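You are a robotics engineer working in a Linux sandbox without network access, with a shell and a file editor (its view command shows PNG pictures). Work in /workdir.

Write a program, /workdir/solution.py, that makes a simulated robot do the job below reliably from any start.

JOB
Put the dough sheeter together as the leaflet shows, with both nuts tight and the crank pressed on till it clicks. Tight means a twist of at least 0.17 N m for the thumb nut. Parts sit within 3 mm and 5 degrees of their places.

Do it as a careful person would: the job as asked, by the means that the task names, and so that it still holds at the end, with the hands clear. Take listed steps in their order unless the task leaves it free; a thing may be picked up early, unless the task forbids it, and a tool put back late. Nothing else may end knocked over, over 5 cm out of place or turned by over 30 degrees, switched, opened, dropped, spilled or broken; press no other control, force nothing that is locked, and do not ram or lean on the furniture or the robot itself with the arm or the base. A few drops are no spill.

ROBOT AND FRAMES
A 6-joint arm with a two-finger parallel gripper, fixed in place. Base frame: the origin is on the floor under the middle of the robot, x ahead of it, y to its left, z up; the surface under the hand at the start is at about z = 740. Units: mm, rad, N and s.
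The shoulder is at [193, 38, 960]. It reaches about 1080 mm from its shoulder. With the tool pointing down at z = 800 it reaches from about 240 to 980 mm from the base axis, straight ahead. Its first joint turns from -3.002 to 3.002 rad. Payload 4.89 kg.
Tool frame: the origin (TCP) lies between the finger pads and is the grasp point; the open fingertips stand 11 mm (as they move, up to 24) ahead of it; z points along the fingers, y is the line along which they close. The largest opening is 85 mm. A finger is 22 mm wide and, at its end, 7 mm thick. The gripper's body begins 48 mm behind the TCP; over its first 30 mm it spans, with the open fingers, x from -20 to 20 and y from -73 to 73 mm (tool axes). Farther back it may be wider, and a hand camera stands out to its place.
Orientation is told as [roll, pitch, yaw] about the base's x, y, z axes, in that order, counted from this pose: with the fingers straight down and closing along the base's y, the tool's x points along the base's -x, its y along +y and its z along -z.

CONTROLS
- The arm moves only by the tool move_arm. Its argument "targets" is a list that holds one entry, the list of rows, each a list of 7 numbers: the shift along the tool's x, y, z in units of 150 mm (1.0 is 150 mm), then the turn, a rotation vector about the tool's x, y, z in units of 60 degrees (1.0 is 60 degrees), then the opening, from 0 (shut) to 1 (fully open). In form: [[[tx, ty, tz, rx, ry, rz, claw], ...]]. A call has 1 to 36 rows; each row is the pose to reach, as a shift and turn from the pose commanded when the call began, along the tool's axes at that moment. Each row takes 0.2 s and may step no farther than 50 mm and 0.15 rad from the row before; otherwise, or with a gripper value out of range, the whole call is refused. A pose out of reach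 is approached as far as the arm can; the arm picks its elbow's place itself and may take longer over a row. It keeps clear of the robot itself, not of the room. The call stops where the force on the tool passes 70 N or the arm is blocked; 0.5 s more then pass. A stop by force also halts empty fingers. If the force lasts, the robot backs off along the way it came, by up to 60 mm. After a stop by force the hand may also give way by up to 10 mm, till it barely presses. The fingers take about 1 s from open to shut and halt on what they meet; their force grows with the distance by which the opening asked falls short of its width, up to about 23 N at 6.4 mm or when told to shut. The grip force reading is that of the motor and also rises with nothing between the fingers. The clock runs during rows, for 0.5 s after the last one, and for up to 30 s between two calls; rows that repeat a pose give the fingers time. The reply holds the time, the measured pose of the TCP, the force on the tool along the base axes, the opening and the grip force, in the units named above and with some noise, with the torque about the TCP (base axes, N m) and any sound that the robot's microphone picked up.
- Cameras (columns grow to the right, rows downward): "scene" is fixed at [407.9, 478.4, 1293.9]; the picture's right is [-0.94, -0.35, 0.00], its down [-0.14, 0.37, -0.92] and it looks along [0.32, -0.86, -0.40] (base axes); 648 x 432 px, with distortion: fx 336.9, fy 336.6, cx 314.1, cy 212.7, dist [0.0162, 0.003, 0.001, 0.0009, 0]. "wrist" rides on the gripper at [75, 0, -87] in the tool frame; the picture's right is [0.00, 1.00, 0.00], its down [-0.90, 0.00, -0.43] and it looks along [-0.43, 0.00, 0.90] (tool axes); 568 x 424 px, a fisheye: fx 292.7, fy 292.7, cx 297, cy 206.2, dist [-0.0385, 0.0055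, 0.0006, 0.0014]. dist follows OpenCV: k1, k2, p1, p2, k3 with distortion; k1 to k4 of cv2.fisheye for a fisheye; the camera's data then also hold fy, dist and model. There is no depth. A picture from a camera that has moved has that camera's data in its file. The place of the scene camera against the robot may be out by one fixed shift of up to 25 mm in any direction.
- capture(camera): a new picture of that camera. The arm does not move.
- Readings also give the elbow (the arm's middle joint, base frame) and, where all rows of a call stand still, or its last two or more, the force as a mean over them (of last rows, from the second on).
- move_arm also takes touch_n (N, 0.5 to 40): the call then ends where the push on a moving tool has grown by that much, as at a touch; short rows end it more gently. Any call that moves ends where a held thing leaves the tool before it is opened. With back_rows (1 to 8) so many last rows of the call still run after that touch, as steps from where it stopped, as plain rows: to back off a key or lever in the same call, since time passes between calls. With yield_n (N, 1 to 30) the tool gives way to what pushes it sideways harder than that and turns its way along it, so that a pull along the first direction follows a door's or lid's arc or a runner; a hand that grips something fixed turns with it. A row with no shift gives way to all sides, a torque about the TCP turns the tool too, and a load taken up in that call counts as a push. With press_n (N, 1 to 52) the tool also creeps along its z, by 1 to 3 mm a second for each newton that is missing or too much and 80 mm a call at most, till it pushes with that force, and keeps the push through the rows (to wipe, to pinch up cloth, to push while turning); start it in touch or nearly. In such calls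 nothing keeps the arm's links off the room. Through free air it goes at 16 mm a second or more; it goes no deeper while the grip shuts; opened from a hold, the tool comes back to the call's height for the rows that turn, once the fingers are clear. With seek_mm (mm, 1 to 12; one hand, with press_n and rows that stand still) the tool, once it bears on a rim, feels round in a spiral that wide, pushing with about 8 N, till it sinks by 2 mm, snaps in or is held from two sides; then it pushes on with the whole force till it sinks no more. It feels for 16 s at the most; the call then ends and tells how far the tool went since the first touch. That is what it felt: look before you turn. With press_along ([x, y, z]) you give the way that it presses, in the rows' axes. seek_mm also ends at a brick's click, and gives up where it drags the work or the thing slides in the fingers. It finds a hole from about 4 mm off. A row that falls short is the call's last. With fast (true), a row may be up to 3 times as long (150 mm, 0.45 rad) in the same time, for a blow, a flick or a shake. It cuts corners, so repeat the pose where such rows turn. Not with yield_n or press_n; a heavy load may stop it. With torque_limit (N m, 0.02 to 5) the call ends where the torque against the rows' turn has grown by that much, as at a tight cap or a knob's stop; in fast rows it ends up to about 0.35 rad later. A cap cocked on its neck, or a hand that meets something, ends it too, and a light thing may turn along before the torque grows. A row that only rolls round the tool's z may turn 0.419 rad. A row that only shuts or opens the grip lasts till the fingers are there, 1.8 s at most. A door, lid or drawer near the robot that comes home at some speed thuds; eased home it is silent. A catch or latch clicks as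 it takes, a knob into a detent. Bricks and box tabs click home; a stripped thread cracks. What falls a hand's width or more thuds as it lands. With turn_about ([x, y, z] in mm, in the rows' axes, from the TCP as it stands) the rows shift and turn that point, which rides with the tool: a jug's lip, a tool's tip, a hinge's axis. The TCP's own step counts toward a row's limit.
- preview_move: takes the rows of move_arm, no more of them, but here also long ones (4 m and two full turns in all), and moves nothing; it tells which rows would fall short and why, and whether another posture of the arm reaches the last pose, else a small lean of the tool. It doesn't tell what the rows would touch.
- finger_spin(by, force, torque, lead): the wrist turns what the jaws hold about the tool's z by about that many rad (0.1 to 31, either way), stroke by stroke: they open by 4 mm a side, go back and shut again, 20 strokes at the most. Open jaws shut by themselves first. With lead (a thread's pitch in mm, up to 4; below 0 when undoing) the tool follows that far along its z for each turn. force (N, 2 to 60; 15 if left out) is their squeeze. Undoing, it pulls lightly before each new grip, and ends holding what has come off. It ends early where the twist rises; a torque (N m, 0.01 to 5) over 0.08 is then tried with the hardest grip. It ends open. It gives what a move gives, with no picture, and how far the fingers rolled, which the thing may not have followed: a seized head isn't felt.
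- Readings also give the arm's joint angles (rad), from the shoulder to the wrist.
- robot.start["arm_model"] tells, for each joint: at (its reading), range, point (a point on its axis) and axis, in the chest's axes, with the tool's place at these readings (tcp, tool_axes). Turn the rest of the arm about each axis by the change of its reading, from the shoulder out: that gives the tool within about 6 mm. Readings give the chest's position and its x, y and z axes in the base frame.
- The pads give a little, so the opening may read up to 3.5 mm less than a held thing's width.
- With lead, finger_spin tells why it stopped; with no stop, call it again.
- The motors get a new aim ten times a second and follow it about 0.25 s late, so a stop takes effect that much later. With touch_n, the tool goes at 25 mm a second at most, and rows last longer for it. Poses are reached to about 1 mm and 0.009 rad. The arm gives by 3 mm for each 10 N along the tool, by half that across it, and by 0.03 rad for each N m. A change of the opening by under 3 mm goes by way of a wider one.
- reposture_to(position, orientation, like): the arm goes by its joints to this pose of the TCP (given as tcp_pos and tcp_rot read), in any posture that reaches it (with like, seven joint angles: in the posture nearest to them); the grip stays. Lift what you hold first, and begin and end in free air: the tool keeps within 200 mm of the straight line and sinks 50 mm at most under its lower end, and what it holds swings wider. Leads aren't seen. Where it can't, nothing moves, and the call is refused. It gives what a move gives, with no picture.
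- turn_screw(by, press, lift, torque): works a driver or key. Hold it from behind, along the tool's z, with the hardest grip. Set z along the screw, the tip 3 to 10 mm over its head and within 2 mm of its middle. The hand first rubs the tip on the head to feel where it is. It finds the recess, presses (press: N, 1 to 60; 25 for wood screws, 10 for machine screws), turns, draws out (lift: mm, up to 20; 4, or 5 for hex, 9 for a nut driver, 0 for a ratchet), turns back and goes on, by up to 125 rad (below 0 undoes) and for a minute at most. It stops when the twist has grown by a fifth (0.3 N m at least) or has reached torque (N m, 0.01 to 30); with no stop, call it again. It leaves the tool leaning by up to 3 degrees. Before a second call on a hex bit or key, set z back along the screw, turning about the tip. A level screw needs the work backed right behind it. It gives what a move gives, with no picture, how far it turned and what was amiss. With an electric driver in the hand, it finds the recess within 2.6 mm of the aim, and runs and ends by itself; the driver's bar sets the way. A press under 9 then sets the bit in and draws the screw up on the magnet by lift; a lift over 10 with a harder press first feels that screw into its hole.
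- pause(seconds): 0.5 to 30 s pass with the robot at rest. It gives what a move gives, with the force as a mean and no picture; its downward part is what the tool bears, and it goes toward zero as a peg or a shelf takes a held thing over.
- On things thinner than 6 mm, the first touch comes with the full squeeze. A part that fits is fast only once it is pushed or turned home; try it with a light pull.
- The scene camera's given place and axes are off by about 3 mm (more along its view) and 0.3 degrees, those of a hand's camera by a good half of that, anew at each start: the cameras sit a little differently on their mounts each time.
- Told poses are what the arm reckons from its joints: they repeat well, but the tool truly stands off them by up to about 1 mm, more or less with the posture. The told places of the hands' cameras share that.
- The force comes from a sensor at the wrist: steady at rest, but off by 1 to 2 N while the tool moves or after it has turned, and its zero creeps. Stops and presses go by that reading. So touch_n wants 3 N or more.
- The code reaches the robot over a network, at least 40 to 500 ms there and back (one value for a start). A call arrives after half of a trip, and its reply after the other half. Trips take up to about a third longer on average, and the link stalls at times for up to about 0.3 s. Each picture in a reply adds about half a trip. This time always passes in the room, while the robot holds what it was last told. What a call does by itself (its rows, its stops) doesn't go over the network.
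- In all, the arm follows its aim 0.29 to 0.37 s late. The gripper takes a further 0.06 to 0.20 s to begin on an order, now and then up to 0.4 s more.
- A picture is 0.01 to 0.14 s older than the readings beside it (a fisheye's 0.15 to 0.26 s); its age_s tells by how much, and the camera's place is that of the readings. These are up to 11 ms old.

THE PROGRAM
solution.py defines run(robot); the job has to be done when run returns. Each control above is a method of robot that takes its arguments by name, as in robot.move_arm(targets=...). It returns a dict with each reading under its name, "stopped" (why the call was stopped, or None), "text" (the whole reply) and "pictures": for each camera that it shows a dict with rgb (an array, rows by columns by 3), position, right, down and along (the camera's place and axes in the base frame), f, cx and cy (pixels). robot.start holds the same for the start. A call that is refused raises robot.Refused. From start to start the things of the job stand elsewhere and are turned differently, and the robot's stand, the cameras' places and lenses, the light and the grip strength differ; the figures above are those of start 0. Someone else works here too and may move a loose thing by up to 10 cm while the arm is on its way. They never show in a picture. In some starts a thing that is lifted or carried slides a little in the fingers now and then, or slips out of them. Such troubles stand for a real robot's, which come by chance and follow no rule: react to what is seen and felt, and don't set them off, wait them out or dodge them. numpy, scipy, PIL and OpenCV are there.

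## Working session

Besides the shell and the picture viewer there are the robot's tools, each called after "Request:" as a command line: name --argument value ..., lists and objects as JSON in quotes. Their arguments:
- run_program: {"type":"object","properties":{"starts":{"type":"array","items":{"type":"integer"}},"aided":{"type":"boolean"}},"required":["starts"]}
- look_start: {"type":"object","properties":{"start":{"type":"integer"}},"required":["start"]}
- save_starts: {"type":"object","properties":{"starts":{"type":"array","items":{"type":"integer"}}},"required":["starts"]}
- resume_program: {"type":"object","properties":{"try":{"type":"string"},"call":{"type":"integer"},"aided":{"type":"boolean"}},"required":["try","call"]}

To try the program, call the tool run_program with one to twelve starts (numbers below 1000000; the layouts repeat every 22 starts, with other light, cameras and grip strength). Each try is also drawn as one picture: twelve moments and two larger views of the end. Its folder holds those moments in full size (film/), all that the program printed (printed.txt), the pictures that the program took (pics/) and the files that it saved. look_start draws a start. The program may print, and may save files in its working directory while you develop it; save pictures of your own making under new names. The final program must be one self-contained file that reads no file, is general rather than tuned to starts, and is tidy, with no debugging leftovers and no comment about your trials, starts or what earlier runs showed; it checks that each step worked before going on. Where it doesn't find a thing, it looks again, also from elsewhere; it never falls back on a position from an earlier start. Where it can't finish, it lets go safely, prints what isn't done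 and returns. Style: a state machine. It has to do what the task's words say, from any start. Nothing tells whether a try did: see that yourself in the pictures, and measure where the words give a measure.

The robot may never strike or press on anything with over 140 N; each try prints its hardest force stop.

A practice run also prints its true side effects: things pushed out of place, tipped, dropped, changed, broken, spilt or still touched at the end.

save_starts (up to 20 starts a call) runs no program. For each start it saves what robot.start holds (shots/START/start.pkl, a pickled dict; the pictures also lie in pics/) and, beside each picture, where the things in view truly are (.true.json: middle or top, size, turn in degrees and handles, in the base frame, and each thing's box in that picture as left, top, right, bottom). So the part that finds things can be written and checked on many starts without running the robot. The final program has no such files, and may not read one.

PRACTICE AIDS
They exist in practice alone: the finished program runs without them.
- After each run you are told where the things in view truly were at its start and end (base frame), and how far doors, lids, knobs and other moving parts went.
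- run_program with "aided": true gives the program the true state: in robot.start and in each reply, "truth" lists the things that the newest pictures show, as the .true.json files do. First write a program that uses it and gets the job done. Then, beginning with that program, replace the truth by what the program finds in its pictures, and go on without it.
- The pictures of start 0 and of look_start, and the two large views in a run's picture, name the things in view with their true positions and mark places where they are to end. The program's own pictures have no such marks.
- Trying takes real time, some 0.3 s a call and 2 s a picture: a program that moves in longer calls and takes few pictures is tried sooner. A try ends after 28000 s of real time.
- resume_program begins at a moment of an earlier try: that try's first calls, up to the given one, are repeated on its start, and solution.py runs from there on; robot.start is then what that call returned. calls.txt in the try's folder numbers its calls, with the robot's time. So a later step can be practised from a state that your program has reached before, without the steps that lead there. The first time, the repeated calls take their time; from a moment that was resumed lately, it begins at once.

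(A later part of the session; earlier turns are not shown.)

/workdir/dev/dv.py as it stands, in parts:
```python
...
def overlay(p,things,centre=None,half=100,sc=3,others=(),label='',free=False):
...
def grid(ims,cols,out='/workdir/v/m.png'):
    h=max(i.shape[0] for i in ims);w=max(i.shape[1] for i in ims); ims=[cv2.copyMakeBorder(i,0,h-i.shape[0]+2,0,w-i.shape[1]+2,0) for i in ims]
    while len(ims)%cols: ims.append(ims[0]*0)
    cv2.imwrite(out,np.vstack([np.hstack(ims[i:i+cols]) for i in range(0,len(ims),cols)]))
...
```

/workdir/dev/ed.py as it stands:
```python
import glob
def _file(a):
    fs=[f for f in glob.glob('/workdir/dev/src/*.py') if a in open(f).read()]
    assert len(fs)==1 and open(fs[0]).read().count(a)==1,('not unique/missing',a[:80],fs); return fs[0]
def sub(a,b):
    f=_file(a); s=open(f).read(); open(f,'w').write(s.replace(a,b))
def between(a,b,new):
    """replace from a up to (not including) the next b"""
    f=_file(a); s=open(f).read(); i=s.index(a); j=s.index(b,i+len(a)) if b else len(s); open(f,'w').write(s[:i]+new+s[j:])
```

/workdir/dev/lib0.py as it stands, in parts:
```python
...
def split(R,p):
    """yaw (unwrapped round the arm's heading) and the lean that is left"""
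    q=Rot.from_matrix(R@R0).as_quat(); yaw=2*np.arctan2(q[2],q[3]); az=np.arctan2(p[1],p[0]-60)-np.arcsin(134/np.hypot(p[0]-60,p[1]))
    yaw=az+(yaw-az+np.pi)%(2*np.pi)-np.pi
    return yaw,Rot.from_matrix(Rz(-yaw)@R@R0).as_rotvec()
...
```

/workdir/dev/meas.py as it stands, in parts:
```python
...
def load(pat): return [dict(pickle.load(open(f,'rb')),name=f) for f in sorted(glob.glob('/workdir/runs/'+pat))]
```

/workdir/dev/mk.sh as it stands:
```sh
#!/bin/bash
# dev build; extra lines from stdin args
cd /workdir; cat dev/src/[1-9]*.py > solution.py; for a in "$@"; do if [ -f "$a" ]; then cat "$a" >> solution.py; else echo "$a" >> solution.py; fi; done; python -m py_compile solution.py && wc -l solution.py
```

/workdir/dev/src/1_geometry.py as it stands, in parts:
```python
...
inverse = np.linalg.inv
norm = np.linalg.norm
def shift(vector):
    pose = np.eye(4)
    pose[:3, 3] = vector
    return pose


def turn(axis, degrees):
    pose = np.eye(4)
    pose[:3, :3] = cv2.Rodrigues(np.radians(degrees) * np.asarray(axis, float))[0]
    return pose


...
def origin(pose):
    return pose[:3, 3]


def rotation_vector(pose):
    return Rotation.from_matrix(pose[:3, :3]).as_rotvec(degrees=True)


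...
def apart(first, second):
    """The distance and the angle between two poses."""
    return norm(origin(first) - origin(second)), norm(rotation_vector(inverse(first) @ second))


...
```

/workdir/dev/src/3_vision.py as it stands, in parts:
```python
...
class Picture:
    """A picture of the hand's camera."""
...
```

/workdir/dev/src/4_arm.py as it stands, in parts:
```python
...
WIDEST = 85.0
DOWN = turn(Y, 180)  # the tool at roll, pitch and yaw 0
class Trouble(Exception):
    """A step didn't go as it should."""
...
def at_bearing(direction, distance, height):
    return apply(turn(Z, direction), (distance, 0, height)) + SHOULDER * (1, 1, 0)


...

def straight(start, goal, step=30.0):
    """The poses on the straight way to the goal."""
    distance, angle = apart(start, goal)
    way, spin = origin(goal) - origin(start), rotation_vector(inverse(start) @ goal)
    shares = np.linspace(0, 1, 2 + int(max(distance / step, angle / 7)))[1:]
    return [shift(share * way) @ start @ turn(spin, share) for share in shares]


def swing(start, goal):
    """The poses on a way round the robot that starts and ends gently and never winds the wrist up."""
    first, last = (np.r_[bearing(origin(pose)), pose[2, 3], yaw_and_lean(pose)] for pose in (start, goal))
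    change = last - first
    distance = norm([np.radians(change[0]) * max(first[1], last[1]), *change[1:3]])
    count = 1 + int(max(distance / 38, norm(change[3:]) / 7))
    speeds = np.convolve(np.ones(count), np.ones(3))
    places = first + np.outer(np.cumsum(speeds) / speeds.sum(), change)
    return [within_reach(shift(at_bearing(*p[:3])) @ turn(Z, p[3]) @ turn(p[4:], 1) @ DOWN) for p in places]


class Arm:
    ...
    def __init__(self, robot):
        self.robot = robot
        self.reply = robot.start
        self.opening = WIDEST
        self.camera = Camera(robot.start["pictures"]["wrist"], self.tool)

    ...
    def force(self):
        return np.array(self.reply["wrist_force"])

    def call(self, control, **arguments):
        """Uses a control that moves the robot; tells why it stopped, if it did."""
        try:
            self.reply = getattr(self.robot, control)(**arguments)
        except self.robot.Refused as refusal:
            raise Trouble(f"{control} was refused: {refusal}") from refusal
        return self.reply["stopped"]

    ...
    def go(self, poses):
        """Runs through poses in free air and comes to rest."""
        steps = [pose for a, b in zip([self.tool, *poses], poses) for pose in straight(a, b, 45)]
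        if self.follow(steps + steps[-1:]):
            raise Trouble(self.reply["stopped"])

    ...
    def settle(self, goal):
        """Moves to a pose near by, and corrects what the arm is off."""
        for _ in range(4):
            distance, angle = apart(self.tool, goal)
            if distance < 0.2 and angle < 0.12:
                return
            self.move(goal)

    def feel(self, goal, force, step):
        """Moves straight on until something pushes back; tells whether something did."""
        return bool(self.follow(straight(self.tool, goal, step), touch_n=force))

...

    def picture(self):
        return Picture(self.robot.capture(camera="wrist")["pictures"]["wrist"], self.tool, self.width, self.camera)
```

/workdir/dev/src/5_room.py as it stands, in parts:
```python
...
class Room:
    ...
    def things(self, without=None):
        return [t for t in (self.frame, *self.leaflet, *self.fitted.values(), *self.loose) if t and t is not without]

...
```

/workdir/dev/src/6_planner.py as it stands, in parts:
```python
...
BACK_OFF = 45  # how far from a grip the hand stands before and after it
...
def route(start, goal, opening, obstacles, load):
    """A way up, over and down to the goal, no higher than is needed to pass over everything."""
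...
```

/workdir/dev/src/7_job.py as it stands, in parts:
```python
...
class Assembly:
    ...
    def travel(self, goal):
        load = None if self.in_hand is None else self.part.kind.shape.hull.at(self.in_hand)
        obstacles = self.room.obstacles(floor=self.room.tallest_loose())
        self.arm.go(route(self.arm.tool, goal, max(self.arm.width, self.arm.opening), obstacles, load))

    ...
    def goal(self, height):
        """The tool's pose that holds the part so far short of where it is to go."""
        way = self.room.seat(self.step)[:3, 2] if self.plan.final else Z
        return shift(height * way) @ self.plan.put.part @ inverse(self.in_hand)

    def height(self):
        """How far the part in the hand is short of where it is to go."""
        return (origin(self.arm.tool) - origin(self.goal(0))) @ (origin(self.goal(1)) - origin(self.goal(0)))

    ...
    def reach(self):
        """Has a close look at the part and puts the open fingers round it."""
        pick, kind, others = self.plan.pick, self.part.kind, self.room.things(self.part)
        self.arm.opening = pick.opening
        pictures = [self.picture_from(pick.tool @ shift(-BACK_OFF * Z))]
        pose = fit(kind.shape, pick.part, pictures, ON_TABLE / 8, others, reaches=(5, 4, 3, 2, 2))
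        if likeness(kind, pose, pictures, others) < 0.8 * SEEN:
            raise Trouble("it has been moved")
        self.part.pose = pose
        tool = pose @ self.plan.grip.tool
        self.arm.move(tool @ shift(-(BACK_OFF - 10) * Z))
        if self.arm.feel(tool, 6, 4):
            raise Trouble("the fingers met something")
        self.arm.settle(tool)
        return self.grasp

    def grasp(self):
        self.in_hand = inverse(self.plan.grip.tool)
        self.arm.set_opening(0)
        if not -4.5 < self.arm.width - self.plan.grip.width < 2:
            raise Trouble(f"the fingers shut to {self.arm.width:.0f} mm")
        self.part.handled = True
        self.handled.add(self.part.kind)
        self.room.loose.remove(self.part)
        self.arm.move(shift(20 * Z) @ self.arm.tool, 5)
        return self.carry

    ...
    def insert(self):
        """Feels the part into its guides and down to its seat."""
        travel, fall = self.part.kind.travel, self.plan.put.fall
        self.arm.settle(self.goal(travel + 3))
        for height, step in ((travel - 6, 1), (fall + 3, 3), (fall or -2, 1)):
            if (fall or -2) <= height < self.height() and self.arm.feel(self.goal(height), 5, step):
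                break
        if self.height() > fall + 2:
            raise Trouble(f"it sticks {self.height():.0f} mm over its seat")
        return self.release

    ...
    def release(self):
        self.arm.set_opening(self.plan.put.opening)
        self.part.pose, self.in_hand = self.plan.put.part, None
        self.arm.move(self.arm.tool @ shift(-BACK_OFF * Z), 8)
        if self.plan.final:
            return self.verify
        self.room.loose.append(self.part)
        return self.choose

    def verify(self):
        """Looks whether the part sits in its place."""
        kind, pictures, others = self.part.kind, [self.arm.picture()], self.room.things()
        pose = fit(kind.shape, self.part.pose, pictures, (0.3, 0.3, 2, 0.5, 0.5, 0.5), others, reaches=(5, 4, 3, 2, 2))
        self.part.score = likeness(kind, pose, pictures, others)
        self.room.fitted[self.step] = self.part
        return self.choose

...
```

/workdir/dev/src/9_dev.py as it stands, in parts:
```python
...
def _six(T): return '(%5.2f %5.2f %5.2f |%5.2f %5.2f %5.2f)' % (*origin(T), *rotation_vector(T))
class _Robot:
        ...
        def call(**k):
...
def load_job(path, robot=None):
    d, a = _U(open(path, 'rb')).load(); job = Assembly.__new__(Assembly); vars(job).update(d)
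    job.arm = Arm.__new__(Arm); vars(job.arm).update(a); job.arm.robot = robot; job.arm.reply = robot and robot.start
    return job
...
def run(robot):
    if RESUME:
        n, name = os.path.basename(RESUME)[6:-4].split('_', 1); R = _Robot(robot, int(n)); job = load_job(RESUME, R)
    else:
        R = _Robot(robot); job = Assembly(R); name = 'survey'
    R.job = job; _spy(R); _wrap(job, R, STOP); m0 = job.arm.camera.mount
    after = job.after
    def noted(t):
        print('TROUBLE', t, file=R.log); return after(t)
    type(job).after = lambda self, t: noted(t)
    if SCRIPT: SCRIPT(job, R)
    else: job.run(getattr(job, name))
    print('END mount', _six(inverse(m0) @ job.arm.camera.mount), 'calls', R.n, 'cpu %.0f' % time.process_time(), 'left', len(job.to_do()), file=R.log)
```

```bash
cd /workdir/runs/010_start16; cut -c1-200 log.txt | grep -v "^    #[0-9]\b" | head -150; tail -3 calls.txt
```

```text
SURVEY [] call 0 cpu 1
    #11 t21 move_a12  p[ 866.9  117.4 1069.7] F[ 0.4 -0.7  0.9] M[0.07 0.06 0.02] w85.3 g0  
    #13 t29 move_a32  p[ 343.4 -504.9 1067.4] F[-0.9  0.9 -0.7] M[-0.08 -0.09 -0.1 ] w85.3 g0  
    #15 t32 move_a12  p[ 459.8 -709.5 1069.9] F[-1.9  1.6 -1.1] M[-0.23 -0.25 -0.11] w85.3 g0  
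    #17 t36 move_a16  p[ 124.  -576.6 1070.8] F[-1.4  2.  -0.3] M[-0.23 -0.19 -0.16] w85.3 g0  
    #19 t39 move_a12  p[ 149.6 -810.1 1069.6] F[-1.   2.7 -1.1] M[-0.39 -0.11 -0.13] w85.3 g0  
    #21 t52 move_a22  p[ 15.8 -20.6 246.3] F[-1.2 -3.  -1. ] M[ 0.4  -0.21 -0.17] w85.3 g0  
    #23 t56 move_a15  p[-38.2  -6.1 242.8] F[-0.4 -2.  -0.6] M[ 0.25 -0.13 -0.05] w85.3 g0  
    #25 t60 move_a15  p[ 22.1  54.4 235.9] F[ 0.3 -1.6 -0.7] M[ 0.19  0.06 -0.11] w85.3 g0  
    #27 t63 move_a13  p[  9.  -50.7 239.9] F[-0.3  0.4  0.2] M[-0.02 -0.06 -0.07] w85.3 g0  
    #29 t68 move_a16  p[ 37.4  -7.2 241.8] F[0.3 0.8 0.7] M[-0.08 -0.04  0.12] w85.3 g0  
    #31 t71 move_a13  p[-21.1 -15.7 245.3] F[0.  1.8 1.4] M[-0.2   0.    0.14] w85.3 g0  
      fit survey frame (-1.54 -1.23 -0.07 | 0.03 -0.03 -0.12)
CHOOSE [] call 32 cpu 34
LOCATE [flour pan] call 32 cpu 34
    #33 t103 move_a27  p[285.8 187.  218.9] F[ 0.8 -0.8  0.5] M[ 0.08  0.1  -0.05] w85.3 g0  
      fit find_again  ( 0.50  0.44  0.00 | 0.00  0.00 -0.05)
      likeness find_again flour pan 0.53
      likeness find_again flour pan 0.59
      likeness find_again flour pan 0.34
      likeness refresh finger guard 0.69
PREPARE [flour pan] call 34 cpu 35
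REACH [flour pan] call 34 cpu 35
    #35 t111 move_a27  p[286.6 203.7  74.2] F[1.1 1.8 0.4] M[-0.23  0.18  0.03] w54.4 g0  
      fit reach  ( 0.66  0.02  0.00 | 0.00  0.00 -0.10)
      likeness reach flour pan 0.49
    #37 t112 move_a2  p[289.7 204.   65.1] F[0.7 2.7 0.9] M[-0.37  0.14  0.02] w54.4 g0  
    #38 t115 move_a9 {'touch_n': 6} p[298.1 206.2  31.7] F[ 0.4 -0.3  0.2] M[ 0.03  0.06 -0.  ] w54.4 g0  
    #39 t116 move_a2  p[297.9 205.9  31. ] F[ 0.1 -0.3  0. ] M[0.06 0.01 0.01] w54.4 g0  
    #40 t117 move_a2  p[297.8 206.3  31.4] F[-0.2 -1.1  0. ] M[ 0.16 -0.04  0.03] w54.4 g0  
    #41 t118 move_a2  p[297.8 206.2  31.3] F[-0.4 -0.8  0.5] M[ 0.12 -0.06 -0.  ] w54.4 g0  
    #42 t119 move_a2  p[297.8 206.2  31.3] F[-0.1 -0.4 -0.4] M[ 0.08 -0.04 -0.  ] w54.4 g0  
GRASP [flour pan] call 42 cpu 35
    #43 t121 move_a3  p[298.1 205.8  31.4] F[ 0.6  0.2 -0.6] M[-0.01  0.03 -0.02] w38.2 g44  
    #44 t123 move_a6  p[298.5 206.   51.1] F[-0.1 -0.4 -0.6] M[ 0.05 -0.04 -0.  ] w38.2 g44  
CARRY [flour pan] call 44 cpu 35
    #45 t130 move_a31  p[ 24.2  34.5 224. ] F[-0.6 -5.2 -2.1] M[ 0.63 -0.02 -0.42] w38.2 g43  
    #46 t133 move_a12  p[-9.5 -0.4 64.2] F[-1.1 -5.4 -1.2] M[ 0.69 -0.15 -0.47] w38.2 g44  
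ALIGN [flour pan] call 46 cpu 35
      fit align  ( 0.17 -0.13 -0.10 | 0.00  0.20  0.10)
      likeness align flour pan 0.55
      fit align frame (-0.28  0.08  0.01 |-0.00 -0.00 -0.01)
INSERT [flour pan] call 47 cpu 35
    #48 t134 move_a2  p[-10.8   0.2  54.1] F[-1.1 -6.2 -1.5] M[ 0.79 -0.11 -0.49] w38.2 g44  
    #49 t136 move_a2  p[-9.6  0.4 53.8] F[-1.3 -5.7 -1.2] M[ 0.71 -0.15 -0.47] w38.2 g44  
    #50 t137 move_a2  p[-9.5 -0.4 52.7] F[-0.4 -5.8 -1.4] M[ 0.75 -0.04 -0.46] w38.2 g44  
    #51 t138 move_a2  p[-10.    0.6  53.5] F[-1.4 -5.9 -1.9] M[ 0.77 -0.16 -0.48] w38.2 g44  
    #52 t140 move_a9 {'touch_n': 5} p[-9.9 -0.  45.8] F[ 0.3 -0.7  0.4] M[ 0.01  0.06 -0.  ] w38.2 g44  
    #53 t142 move_a3 {'touch_n': 5} p[-9.8  0.1 45.5] F[-0.8  0.1  0.3] M[-0.03 -0.04 -0.01] w38.2 g44 stopped in row 3: the force on the tool changed by as much as was asked; the commanded pose now l
RELEASE [flour pan] call 53 cpu 35
    #54 t144 move_a3  p[-9.8  0.1 45.5] F[-0.9  0.8 -0.2] M[-0.1  -0.11  0.02] w46.8 g0  
    #55 t146 move_a7  p[ 2.4  0.4 88.8] F[-0.3  0.7 -0.6] M[-0.09 -0.02 -0.01] w46.8 g0  
VERIFY [flour pan] call 55 cpu 35
      fit verify  ( 0.31  0.02 -1.10 |-0.03 -0.04  0.21)
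      likeness verify flour pan 0.56
CHOOSE [flour pan] call 56 cpu 35
LOCATE [take-off table] call 56 cpu 35
    #57 t152 move_a25  p[-249.6   61.6  238.2] F[ 0.1  3.5 -0.2] M[-0.46  0.02  0.1 ] w85.3 g0  
      fit find_again  (-0.01  0.06  0.00 | 0.00  0.00 -0.14)
      likeness find_again take-off table 0.67
      likeness find_again take-off table 0.67
      likeness refresh plain roller 0.71
      likeness refresh feed table 0.68
PREPARE [take-off table] call 58 cpu 36
REACH [take-off table] call 58 cpu 37
    #59 t158 move_a18  p[-299.5  135.8  130.4] F[0.  4.8 1.2] M[-0.6  -0.01  0.23] w74.5 g0  
      fit reach  ( 0.59 -0.15  0.00 | 0.00  0.00 -0.15)
      likeness reach feed table 0.52
    #61 t160 move_a2  p[-298.8  137.1  120.7] F[-0.5  5.9  0.9] M[-0.77 -0.06  0.21] w74.5 g0  
    #62 t162 move_a9 {'touch_n': 6} p[-299.8  136.4   84.7] F[1.2 0.1 0.5] M[-0.01  0.15  0.03] w74.5 g0  
    #63 t163 move_a2  p[-299.8  136.3   85.8] F[ 0.4 -0.7  0.3] M[ 0.11  0.06 -0.01] w74.5 g0  
    #64 t164 move_a2  p[-298.9  136.5   85.6] F[ 0.6 -0.8  0.1] M[ 0.14  0.07 -0.  ] w74.5 g0  
    #65 t166 move_a2  p[-299.1  136.5   85.5] F[-0.1 -0.8  0.2] M[ 0.11 -0.01 -0.  ] w74.5 g0  
    #66 t167 move_a2  p[-300.1  136.    85.8] F[-0.2 -0.5 -0.4] M[ 0.08 -0.01  0.01] w74.5 g0  
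GRASP [take-off table] call 66 cpu 37
    #67 t168 move_a3  p[-300.1  136.    86. ] F[ 0.2 -0.5  1.8] M[0.13 0.11 0.02] w57.2 g43  
    #68 t170 move_a6  p[-300.4  136.3  105.5] F[-0.2 -0.6 -0.1] M[ 0.08 -0.04  0.01] w57.2 g43  
CARRY [take-off table] call 68 cpu 37
    #69 t175 move_a19  p[-512.8 -116.3   99.9] F[-0.  -1.3 -1. ] M[ 0.16 -0.02 -0.05] w57.2 g43  
ALIGN [take-off table] call 69 cpu 37
      fit align  ( 0.53  0.55 -0.03 |-0.01 -0.96  0.35)
      likeness align feed table 0.63
SET_DOWN [take-off table] call 70 cpu 37
    #71 t176 move_a2  p[-511.7 -116.8   89.9] F[ 0.7 -1.6 -1.5] M[ 0.21  0.1  -0.05] w57.2 g43  
    #72 t178 move_a7 {'touch_n': 3} p[-511.6 -116.9   87.8] F[-0.1 -0.4  0.7] M[0.11 0.05 0.03] w57.2 g42 stopped in row 6: the force on the tool changed by as much as was asked; the commanded pose no
RELEASE [take-off table] call 72 cpu 37
    #73 t180 move_a3  p[-511.6 -116.9   87.7] F[-0.2  0.1  0.2] M[ 0.   -0.01  0.02] w74.5 g0  
    #74 t182 move_a7  p[-512.4 -117.   132.5] F[-0.1  0.4 -0. ] M[-0.04 -0.01  0.01] w74.5 g0  
CHOOSE [take-off table] call 74 cpu 37
LOCATE [take-off table] call 74 cpu 37
    #75 t186 move_a17  p[-249.4   62.4  238. ] F[-0.6  0.3 -0.5] M[-0.03 -0.08 -0.03] w85.3 g0  
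      fit find_again  ( 0.17 -0.05  0.00 | 0.00  0.00  0.04)
      likeness find_again take-off table 0.65
      likeness find_again take-off table 0.65
      likeness refresh plain roller 0.69
PREPARE [take-off table] call 76 cpu 37
REACH [take-off table] call 76 cpu 38
    #77 t192 move_a20  p[-243.4   37.4   96.9] F[-0.7  1.8  0.4] M[-0.23 -0.08  0.09] w74.5 g0  
      fit reach  ( 0.69 -0.16  0.00 | 0.00  0.00 -0.09)
      likeness reach take-off table 0.56
    #79 t194 move_a2  p[-243.7   38.6   86.4] F[0.1 2.6 0.1] M[-0.35  0.01  0.1 ] w74.5 g0  
    #80 t196 move_a9 {'touch_n': 6} p[-244.    37.1   51. ] F[-0.9 -0.6  1.3] M[ 0.08 -0.13  0.01] w74.5 g0  
    #81 t197 move_a2  p[-244.7   38.    52.2] F[-0.6 -0.4  0.6] M[ 0.06 -0.08  0.  ] w74.5 g0  
    #82 t198 move_a2  p[-243.5   37.3   50.7] F[-0.4  0.1  0.6] M[-0.01 -0.06 -0.02] w74.5 g0  
    #83 t199 move_a2  p[-243.9   38.1   52. ] F[-0.1  0.1  0.1] M[-0.01 -0.02  0.  ] w74.5 g0  
    #84 t200 move_a2  p[-244.4   36.9   51.2] F[ 0.2 -0.1  0.5] M[ 0.03  0.01 -0.01] w74.5 g0  
GRASP [take-off table] call 84 cpu 38
    #85 t202 move_a3  p[-244.6   37.3   51.4] F[-0.2 -1.1  0.8] M[ 0.08 -0.   -0.  ] w57.2 g42  
    #86 t204 move_a6  p[-244.6   37.1   71.4] F[-0.1  0.4 -1.2] M[-0.04 -0.01 -0.01] w57.2 g42  
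CARRY [take-off table] call 86 cpu 38
    #87 t212 move_a31  p[-22.4 -41.5 247.7] F[-1.  -4.8 -3. ] M[ 0.61 -0.16 -0.24] w57.2 g43  
    #88 t214 move_a11  p[  0.5 -55.7  87. ] F[-1.  -5.  -2.6] M[ 0.64 -0.15 -0.26] w57.2 g42  
ALIGN [take-off table] call 88 cpu 38
      fit align  ( 1.05 -0.03  0.09 |-0.00 -1.14  0.09)
      likeness align take-off table 0.70
      fit align frame ( 0.10  0.12  0.01 | 0.00  0.00  0.01)
INSERT [take-off table] call 89 cpu 38
    #90 t216 move_a2  p[ -0.6 -56.1  76.1] F[-1.  -5.  -2.2] M[ 0.66 -0.15 -0.27] w57.2 g43  
    #91 t217 move_a2  p[ -1.1 -54.9  76.7] F[-0.9 -4.4 -2.1] M[ 0.57 -0.14 -0.27] w57.2 g42  
    #92 t218 move_a2  p[ -0.7 -56.   76.3] F[-1.5 -5.6 -2.4] M[ 0.74 -0.21 -0.27] w57.2 g42  
    #93 t219 move_a2  p[ -0.8 -56.1  76.2] F[-1.3 -5.4 -3.2] M[ 0.71 -0.18 -0.28] w57.2 g42  
    #94 t221 move_a9 {'touch_n': 5} p[ -0.4 -55.9  75.3] F[-0.1 -0.  -0.7] M[ 0.01 -0.06 -0.01] w57.2 g42 stopped in row 5: the force on the tool changed by as much as was asked; the commanded pose no
TROUBLE it sticks 10 mm over its seat
END mount ( 0.54  0.06 -2.37 | 0.03  0.10  0.03) calls 94 cpu 38 left 16
92 218.0 s move_arm
93 219.1 s move_arm
94 220.7 s move_arm
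```

View /workdir/runs/010_start16/film.png

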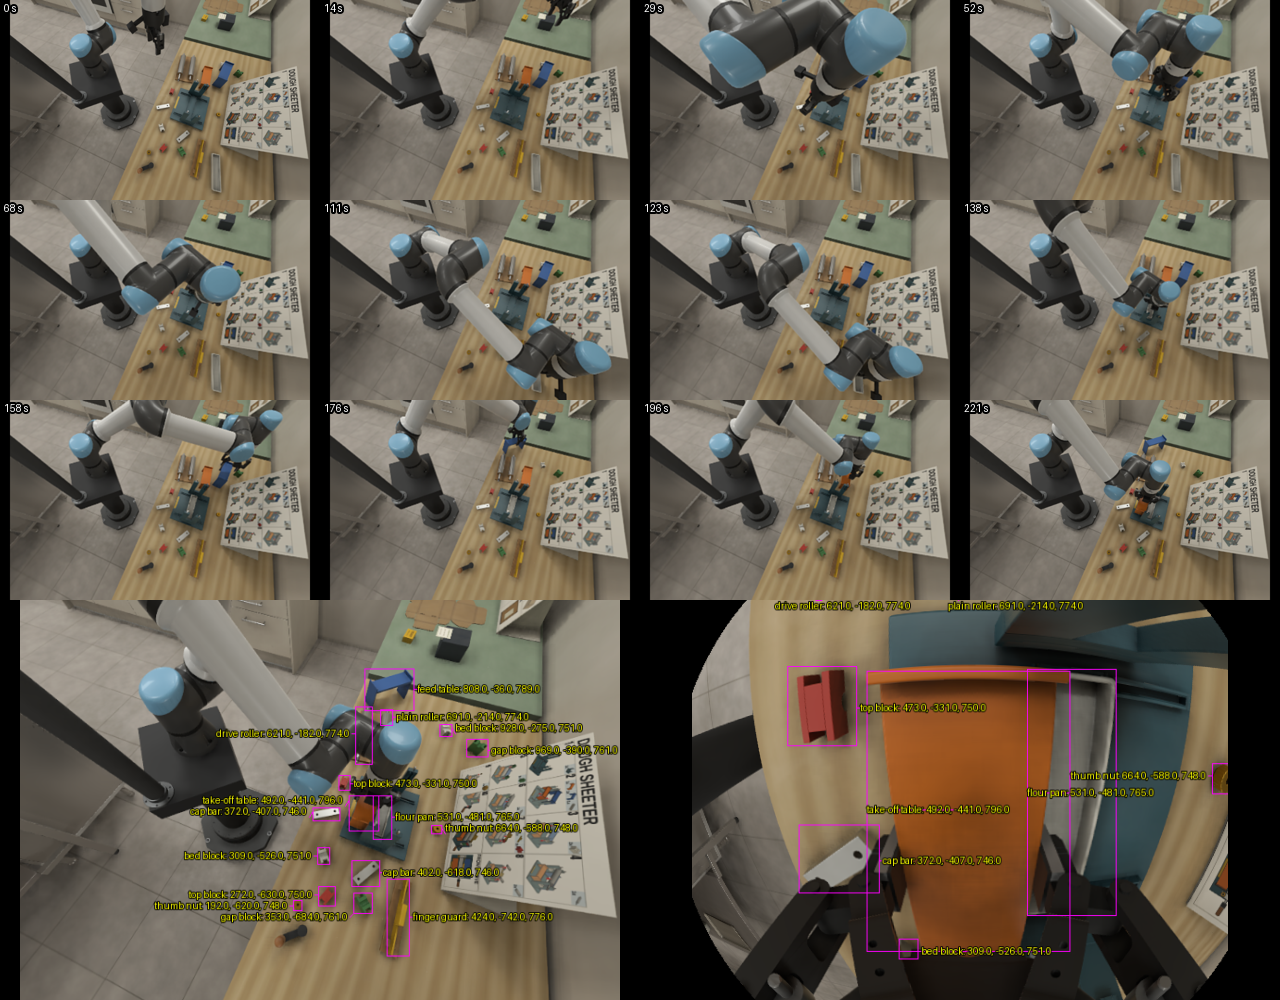

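```bash
cd /workdir/dev; export OMP_NUM_THREADS=1 OPENBLAS_NUM_THREADS=1; grep "#94" ../runs/010_start16/log.txt; cat >> dv.py <<'E'
def rundir(r): return glob.glob(f'/workdir/runs/{r}*')[0] if not os.path.isdir(f'/workdir/runs/{r}') else f'/workdir/runs/{r}'
def jobat(r,n):
    """the last state saved at or before call n"""
    fs=[f for f in sorted(glob.glob(rundir(r)+'/state_*.pkl'),key=os.path.getmtime) if int(os.path.basename(f).split('_')[1])<=n]; return load_job(fs[-1])
def pic(r,n,cam):
    d=pickle.load(open(glob.glob(rundir(r)+'/pic_%03d_*.pkl'%n)[0],'rb')); p=Picture(d,d['tool'],d['width'],cam); p.n=n; return p
def picnums(r,tag='*'): return sorted(int(os.path.basename(f).split('_')[1]) for f in glob.glob(rundir(r)+f'/pic_*_{tag}.pkl'))
E
cat > sh.py <<'E'
"""sh.py run n[:half] ... : overlay of the known things on pictures"""
from dv import *
ims=[]
for a in sys.argv[1:]:
    if '_' in a: r=a; continue
    n,half=(list(map(int,a.split(':')))+[0])[:2]; j=jobat(r,n); p=pic(r,n,j.arm.camera)
    th=([j.part] if j.part else [])+j.room.things(j.part)
    ims.append(overlay(p,th,centre=None if half else (284,212),half=half or 284,sc=(460 if len(sys.argv)<7 else 310)/(half or 284),label=f'{r} {n}'))
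grid(ims,2 if len(ims)<5 else 3)
E
python sh.py 010_ 78 89 47 56:120
cat > x1.py <<'E'
def SCRIPT(job,R):
    arm=job.arm; r=R.r
    job.arm.go(swing(arm.tool,shift(at_bearing(-45,650,1020))@turn(Z,-45)@DOWN))
    arm.feel(shift(-2*Z)@arm.tool,10,1)
    cmd=arm.tool
    def mv(d,n=1,hold=1,**k):
        nonlocal cmd
        rows=[[*(np.array(d,float)*(i+1)/n/150),0,0,0,1] for i in range(n)]; rows+=rows[-1:]*hold
        arm.reply=r.move_arm(targets=[np.array(rows).tolist()],**k); cmd=cmd@shift(d)
        print(d,n,hold,k,_six(inverse(cmd)@arm.tool))
    def pause():
        arm.reply=r.pause(seconds=1); print('   pause',_six(inverse(cmd)@arm.tool))
    for d in [(20,0,0),(-20,0,0)]*2: mv(d); pause()
    for i in range(3): mv((0,0,0))
    for d in [(1,0,0),(-1,0,0)]*2: mv(d)
    for d in [(.3,0,0),(-.3,0,0)]*2: mv(d)
    for d in [(.05,0,0)]*3: mv(d)
    for d in [(0,0,5)]*3+[(0,0,-5)]*3: mv(d,5,8)
    for d in [(0,0,5)]*4+[(0,0,-5)]*2: mv(d,5,0,touch_n=10)
    for d in [(1,0,0),(-1,0,0)]*2: mv(d,1,0,touch_n=10)
E
./mk.sh dev/x1.py
```

```text
    #94 t221 move_a9 {'touch_n': 5} p[ -0.4 -55.9  75.3] F[-0.1 -0.  -0.7] M[ 0.01 -0.06 -0.01] w57.2 g42 stopped in row 5: the force on the tool changed by as much as was asked; the commanded pose now lies on the row's line, as far along as the tool got 
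1427 solution.py
```

View /workdir/v/m.png

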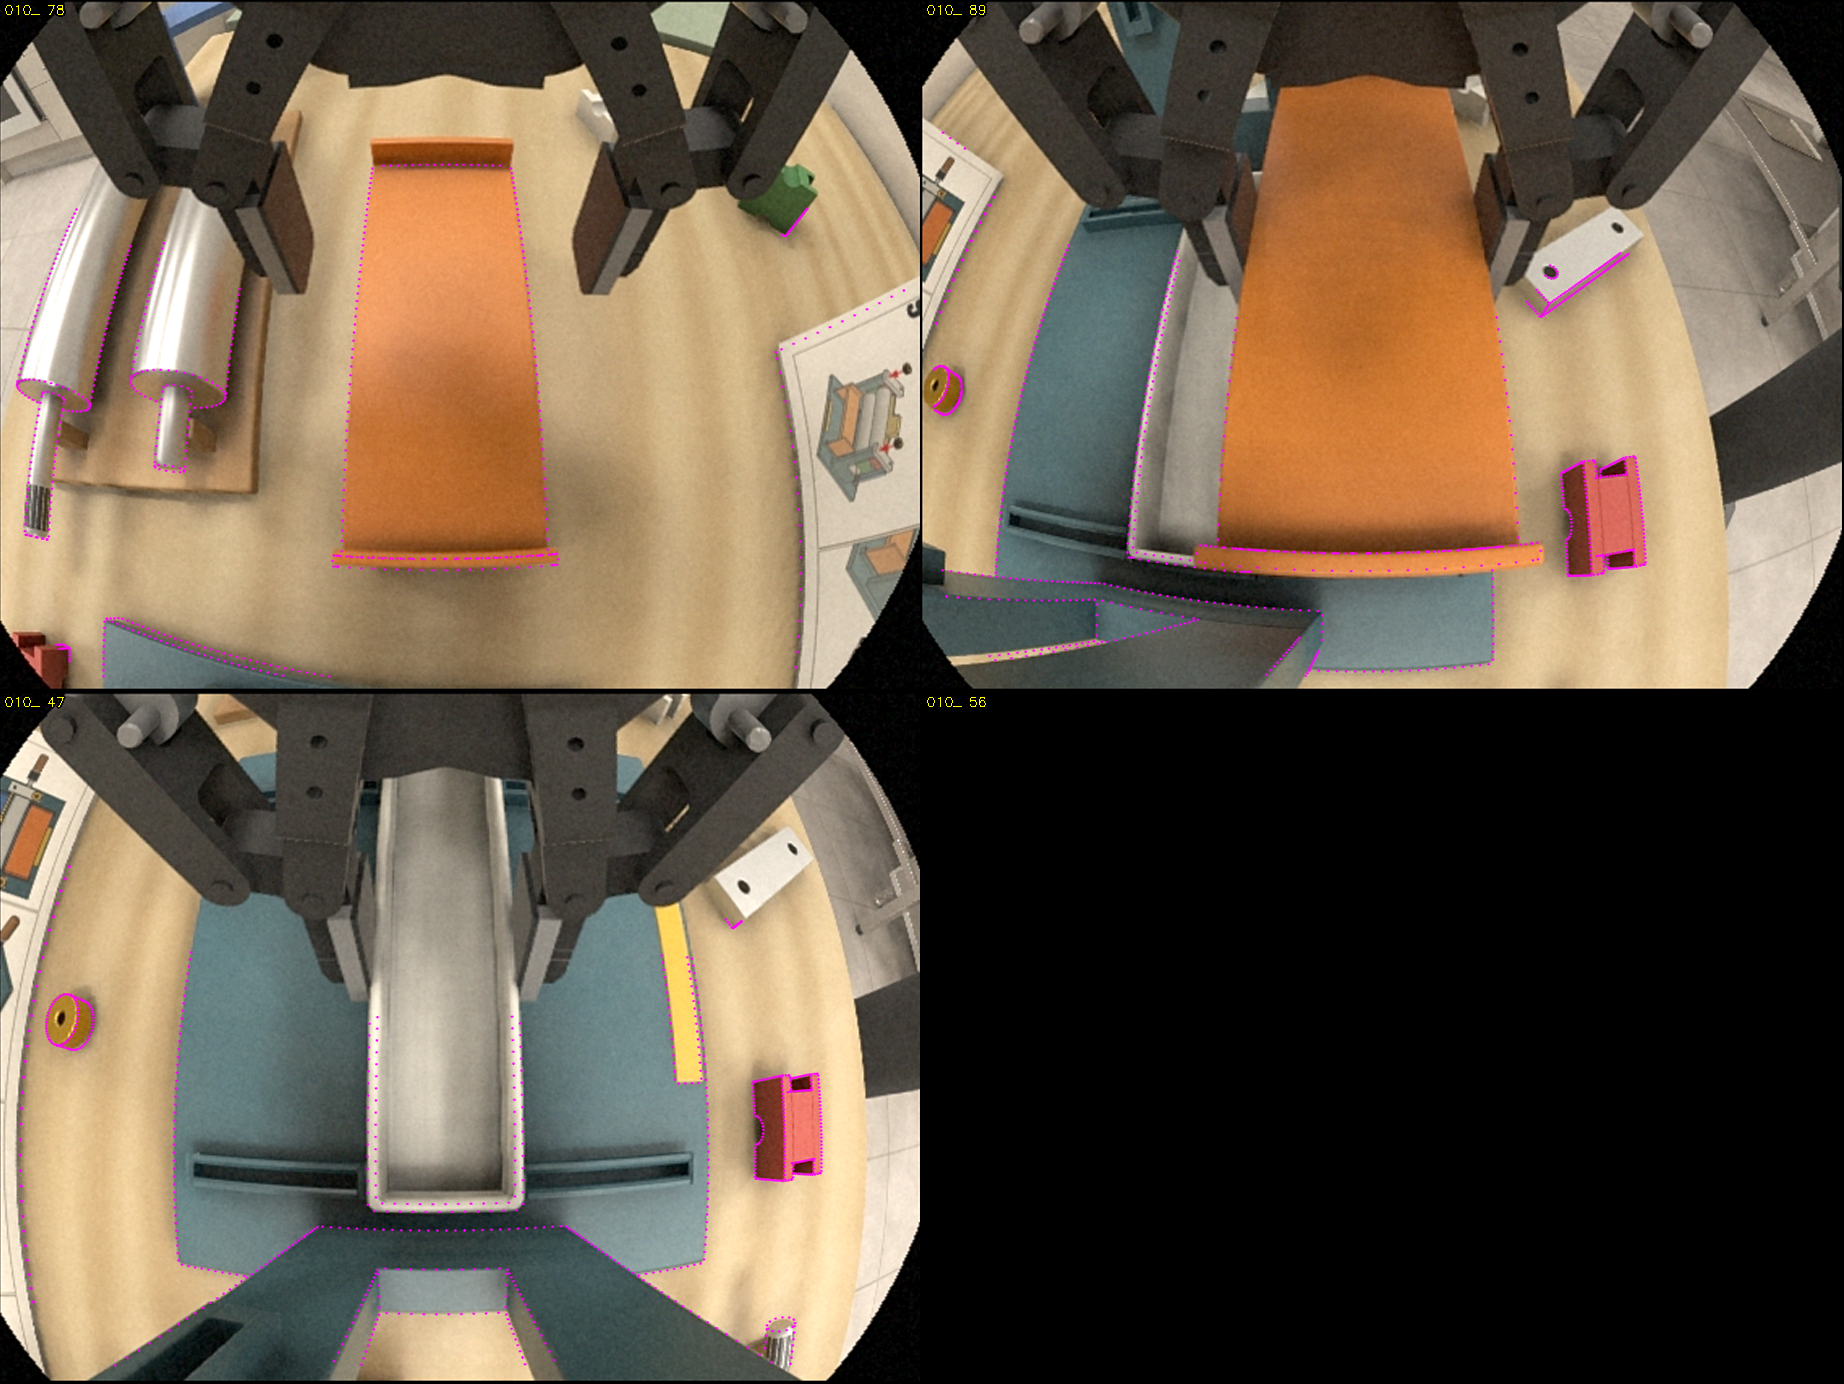

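Request:
run_program --starts '[16]'

```text
start 16: the program ran to its end; ended at 65 s after 40 calls; force stops 0; side effects: none; picture: runs/011_start16/film.png
truly, at the start (base frame, mm): feed table middle [838.0, -366.0, 789.0], turned 36.0 degrees; take-off table middle [729.0, -335.0, 772.0], turned -131.0 degrees; flour pan middle [471.0, -829.0, 751.0], turned 55.0 degrees; bed block middle [928.0, -275.0, 751.0], turned 157.0 degrees; bed block middle [309.0, -526.0, 751.0], turned -6.0 degrees; gap block middle [969.0, -390.0, 761.0], turned 21.0 degrees; gap block middle [353.0, -684.0, 761.0], turned -176.0 degrees; top block middle [473.0, -331.0, 750.0], turned 135.0 degrees; top block middle [272.0, -630.0, 750.0], turned -67.0 degrees; plain roller middle [691.0, -214.0, 774.0], turned -35.0 degrees; drive roller middle [621.0, -182.0, 774.0], turned -25.0 degrees; finger guard middle [424.0, -742.0, 776.0], turned -135.0 degrees; cap bar middle [372.0, -407.0, 746.0], turned 79.0 degrees; cap bar middle [402.0, -618.0, 746.0], turned 104.0 degrees; thumb nut middle [664.0, -588.0, 748.0], turned -174.0 degrees; thumb nut middle [192.0, -620.0, 748.0], turned 104.0 degrees
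truly, at the end (base frame, mm): feed table middle [838.0, -366.0, 789.0], turned 36.0 degrees; take-off table middle [729.0, -335.0, 772.0], turned -131.0 degrees; flour pan middle [471.0, -829.0, 751.0], turned 55.0 degrees; bed block middle [928.0, -275.0, 751.0], turned 157.0 degrees; bed block middle [309.0, -526.0, 751.0], turned -6.0 degrees; gap block middle [969.0, -390.0, 761.0], turned 21.0 degrees; gap block middle [353.0, -684.0, 761.0], turned -176.0 degrees; top block middle [473.0, -331.0, 750.0], turned 135.0 degrees; top block middle [272.0, -630.0, 750.0], turned -67.0 degrees; plain roller middle [691.0, -214.0, 774.0], turned -35.0 degrees; drive roller middle [621.0, -182.0, 774.0], turned -25.0 degrees; finger guard middle [424.0, -742.0, 776.0], turned -135.0 degrees; cap bar middle [372.0, -407.0, 746.0], turned 79.0 degrees; cap bar middle [402.0, -618.0, 746.0], turned 104.0 degrees; thumb nut middle [664.0, -588.0, 748.0], turned -174.0 degrees; thumb nut middle [192.0, -620.0, 748.0], turned 104.0 degrees
(20, 0, 0) 1 1 {} (-0.20  0.31  0.16 |-0.00  0.00  0.00)
   pause (-0.34  0.31  0.26 |-0.00  0.00  0.00)
(-20, 0, 0) 1 1 {} ( 0.07 -0.07  0.10 |-0.00  0.00  0.00)
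   pause (-0.00 -0.14  0.20 |-0.00  0.00  0.00)
(20, 0, 0) 1 1 {} (-0.13 -0.18  0.26 |-0.00  0.00  0.00)
   pause (-0.20 -0.11  0.46 |-0.00  0.00  0.00)
(-20, 0, 0) 1 1 {} (-0.21 -0.07  0.20 |-0.00  0.00  0.00)
   pause (-0.14 -0.00  0.10 |-0.00  0.00  0.00)
(0, 0, 0) 1 1 {} (-0.14 -0.00  0.10 |-0.00  0.00  0.00)
(0, 0, 0) 1 1 {} (-0.14 -0.00  0.10 |-0.00  0.00  0.00)
(0, 0, 0) 1 1 {} (-0.14 -0.00  0.10 |-0.00  0.00  0.00)
(1, 0, 0) 1 1 {} (-0.08 -0.64  0.10 |-0.00  0.00  0.00)
(-1, 0, 0) 1 1 {} (-0.00 -0.00  0.10 |-0.00  0.00  0.00)
(1, 0, 0) 1 1 {} (-0.22 -0.49 -0.10 |-0.00  0.00  0.00)
(-1, 0, 0) 1 1 {} (-0.14 -0.28  0.20 |-0.00  0.00  0.00)
(0.3, 0, 0) 1 1 {} (-0.44 -0.28  0.10 |-0.00  0.00  0.00)
(-0.3, 0, 0) 1 1 {} (-0.14 -0.28  0.10 |-0.00  0.00  0.00)
(0.3, 0, 0) 1 1 {} (-0.44 -0.28  0.10 |-0.00  0.00  0.00)
(-0.3, 0, 0) 1 1 {} (-0.14 -0.28  0.10 |-0.00  0.00  0.00)
(0.05, 0, 0) 1 1 {} (-0.19 -0.28  0.10 |-0.00  0.00  0.00)
(0.05, 0, 0) 1 1 {} (-0.24 -0.28  0.10 |-0.00  0.00  0.00)
(0.05, 0, 0) 1 1 {} (-0.29 -0.28  0.10 |-0.00  0.00  0.00)
(0, 0, 5) 5 8 {} (-0.31 -0.01 -0.00 |-0.00  0.00  0.00)
(0, 0, 5) 5 8 {} (-0.25  0.05 -0.10 |-0.00  0.00  0.00)
(0, 0, 5) 5 8 {} (-0.48 -0.17 -0.10 |-0.00  0.00  0.00)
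(0, 0, -5) 5 8 {} (-0.32  0.12 -0.20 |-0.00  0.00  0.00)
(0, 0, -5) 5 8 {} (-0.02 -0.01  0.40 |-0.00  0.00  0.00)
(0, 0, -5) 5 8 {} (-0.01  0.14  0.30 |-0.00  0.00  0.00)
(0, 0, 5) 5 0 {'touch_n': 10} (-0.10  0.20  0.40 |-0.00  0.00  0.00)
(0, 0, 5) 5 0 {'touch_n': 10} (-0.25 -0.09 -0.40 |-0.00  0.00  0.00)
(0, 0, 5) 5 0 {'touch_n': 10} (-0.34  0.39  0.10 |-0.00  0.00  0.00)
(0, 0, 5) 5 0 {'touch_n': 10} (-0.42  0.17  0.20 |-0.00  0.00  0.00)
(0, 0, -5) 5 0 {'touch_n': 10} (-0.20  0.25  0.00 |-0.00  0.00  0.00)
(0, 0, -5) 5 0 {'touch_n': 10} (-0.18  0.26 -0.20 |-0.00  0.00  0.00)
(1, 0, 0) 1 0 {'touch_n': 10} (-0.26 -0.23  0.10 |-0.00  0.00  0.00)
(-1, 0, 0) 1 0 {'touch_n': 10} (-0.18  0.12 -0.20 |-0.00  0.00  0.00)
(1, 0, 0) 1 0 {'touch_n': 10} (-0.19 -0.30  0.10 |-0.00  0.00  0.00)
(-1, 0, 0) 1 0 {'touch_n': 10} (-0.25  0.33 -0.10 |-0.00  0.00  0.00)
```

```bash
cd /workdir/dev; export OMP_NUM_THREADS=1 OPENBLAS_NUM_THREADS=1; python - <<'E'
from ed import *
sub('''        self.opening = WIDEST
        self.camera =''','''        self.aim = self.tool  # the commanded pose, from which rows count
        self.opening = WIDEST
        self.camera =''')
between('    def call(self, control','    def picture(self):','''    def call(self, control, aim=None, **arguments):
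        """Uses a control that moves the robot, if it goes well to the aim; tells why it stopped, if it did."""
        try:
            self.reply = getattr(self.robot, control)(**arguments)
        except self.robot.Refused as refusal:
            raise Trouble(f"{control} was refused: {refusal}") from refusal
        aim = self.tool if aim is None or self.reply["stopped"] or "press_n" in arguments else aim
        distance, angle = apart(aim, self.tool)
        self.aim = partway(aim, self.tool, 0.2 if distance < 2 and angle < 0.8 else 1)
        return self.reply["stopped"]

    def follow(self, poses, **options):
        """Runs through the poses; tells why it stopped short, if it did."""
        poses = list(poses)
        while poses:
            rows = []
            while poses and len(rows) < 36 and (not rows or norm(rows[-1][3:6]) < 2.7):
                pose = inverse(self.aim) @ poses.pop(0)
                rows.append([*origin(pose) / 150, *rotation_vector(pose) / 60, self.opening / WIDEST])
            if self.call("move_arm", self.aim @ pose, targets=[np.array(rows).tolist()], **options):
                break
        return self.reply["stopped"]

    def go(self, poses):
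        """Runs through poses in free air and comes to rest."""
        steps = [pose for a, b in zip([self.aim, *poses], poses) for pose in straight(a, b, 45)]
        if self.follow(steps + steps[-1:]):
            raise Trouble(self.reply["stopped"])

    def move(self, goal, step=25.0):
        self.go(straight(self.aim, goal, step))

    def feel(self, goal, force, step):
        """Moves straight on until something pushes back; tells whether something did."""
        return bool(self.follow(straight(self.aim, goal, step), touch_n=force))

    def press(self, way, force, rows, **options):
        """Stands and pushes with that force."""
        self.follow([self.aim] * rows, press_n=force, press_along=(way @ self.aim[:3, :3]).tolist(), **options)

    def set_opening(self, opening):
        self.opening = min(opening, WIDEST)
        self.follow([self.aim] * 3)

''')
between('def straight(start','def swing(','''def partway(start, goal, share):
    return shift(share * (origin(goal) - origin(start))) @ start @ turn(rotation_vector(inverse(start) @ goal), share)


def straight(start, goal, step=30.0):
    """The poses on the straight way to the goal."""
    distance, angle = apart(start, goal)
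    return [partway(start, goal, share) for share in np.linspace(0, 1, 2 + int(max(distance / step, angle / 7)))[1:]]


''')
sub("        self.arm.settle(tool)\n","")
sub("self.arm.settle(self.goal(travel + 3))","self.arm.move(self.goal(travel + 4))")
sub("route(self.arm.tool, goal","route(self.arm.aim, goal")
sub("self.arm.move(shift(20 * Z) @ self.arm.tool, 5)","self.arm.move(shift(20 * Z) @ self.arm.aim, 5)")
sub("self.arm.move(self.arm.tool @ shift(-BACK_OFF * Z), 8)","self.arm.move(self.arm.aim @ shift(-BACK_OFF * Z), 8)")
sub("    R.job = job;","    if not hasattr(job.arm, 'aim'): job.arm.aim = job.arm.tool\n    R.job = job;")
E
cat > x1.py <<'E'
RESUME='/workdir/runs/010_start16/state_089_insert.pkl'
def SCRIPT(job,R):
    arm=job.arm
    arm.press(-Z,9,3,seek_mm=3); print(arm.reply['text']); print(job.height(), [k for k in arm.reply])
    arm.picture()
    job.release(); job.verify()
E
./mk.sh dev/x1.py
```

```text
1414 solution.py
```

Request:
resume_program --try "010_start16" --call 94

```text
start 16: the program ran to its end; ended at 229 s after 5 calls; force stops 0; side effects: none; picture: runs/012_start16/film.png
truly, at the start (base frame, mm): feed table middle [838.0, -366.0, 789.0], turned 36.0 degrees; take-off table middle [729.0, -335.0, 772.0], turned -131.0 degrees; flour pan middle [471.0, -829.0, 751.0], turned 55.0 degrees; bed block middle [928.0, -275.0, 751.0], turned 157.0 degrees; bed block middle [309.0, -526.0, 751.0], turned -6.0 degrees; gap block middle [969.0, -390.0, 761.0], turned 21.0 degrees; gap block middle [353.0, -684.0, 761.0], turned -176.0 degrees; top block middle [473.0, -331.0, 750.0], turned 135.0 degrees; top block middle [272.0, -630.0, 750.0], turned -67.0 degrees; plain roller middle [691.0, -214.0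, 774.0], turned -35.0 degrees; drive roller middle [621.0, -182.0, 774.0], turned -25.0 degrees; finger guard middle [424.0, -742.0, 776.0], turned -135.0 degrees; cap bar middle [372.0, -407.0, 746.0], turned 79.0 degrees; cap bar middle [402.0, -618.0, 746.0], turned 104.0 degrees; thumb nut middle [664.0, -588.0, 748.0], turned -174.0 degrees; thumb nut middle [192.0, -620.0, 748.0], turned 104.0 degrees
truly, at the end (base frame, mm): feed table middle [808.0, -36.0, 789.0], turned -1.0 degrees; take-off table middle [491.0, -441.0, 786.0], turned 45.0 degrees; flour pan middle [531.0, -481.0, 765.0], turned -135.0 degrees; bed block middle [928.0, -275.0, 751.0], turned 157.0 degrees; bed block middle [309.0, -526.0, 751.0], turned -6.0 degrees; gap block middle [969.0, -390.0, 761.0], turned 21.0 degrees; gap block middle [353.0, -684.0, 761.0], turned -176.0 degrees; top block middle [473.0, -331.0, 750.0], turned 135.0 degrees; top block middle [272.0, -630.0, 750.0], turned -67.0 degrees; plain roller middle [691.0, -214.0, 774.0], turned -35.0 degrees; drive roller middle [621.0, -182.0, 774.0], turned -25.0 degrees; finger guard middle [424.0, -742.0, 776.0], turned -135.0 degrees; cap bar middle [372.0, -407.0, 746.0], turned 79.0 degrees; cap bar middle [402.0, -618.0, 746.0], turned 104.0 degrees; thumb nut middle [664.0, -588.0, 748.0], turned -174.0 degrees; thumb nut middle [192.0, -620.0, 748.0], turned 104.0 degrees
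t: 224.9
tcp_pos: [490.7, -441.9, 805.0]
tcp_rot: [0.001, 0.002, -2.36]
wrist_force: [0.0, -0.1, 0.6]
mean force: [-0.24, -0.82, 4.71]
moment: [0.15, -0.09, 0.05]
gripper_width: 57.2
grasp_force: 42.7
joint angles: [-1.018, 0.552, 0.0, 1.798, 2.351, 1.569, 1.342]
elbow: [182.9, -186.1, 1322.0]
joints allow a turn about the tool's z of: [1.571, -4.363]
the tool went since the first touch: [-1.3, -0.6, -9.7]
chest position: [0.1, 0.1, 959.8]
chest axes: [[1.0, -0.0001, 0.0], [0.0001, 1.0, 0.0], [0.0, 0.0, 1.0]]
stopped in row 3: it sank and bears again, or is held from two sides; the commanded pose is now the measured one
-0.24786512919346798 ['stopped', 'text', 't', 'tcp_pos', 'tcp_rot', 'wrist_force', 'mean force', 'moment', 'gripper_width', 'grasp_force', 'joint angles', 'elbow', "joints allow a turn about the tool's z of", 'the tool went since the first touch', 'chest position', 'chest axes', 'stopped in row 3', 'pictures']
```

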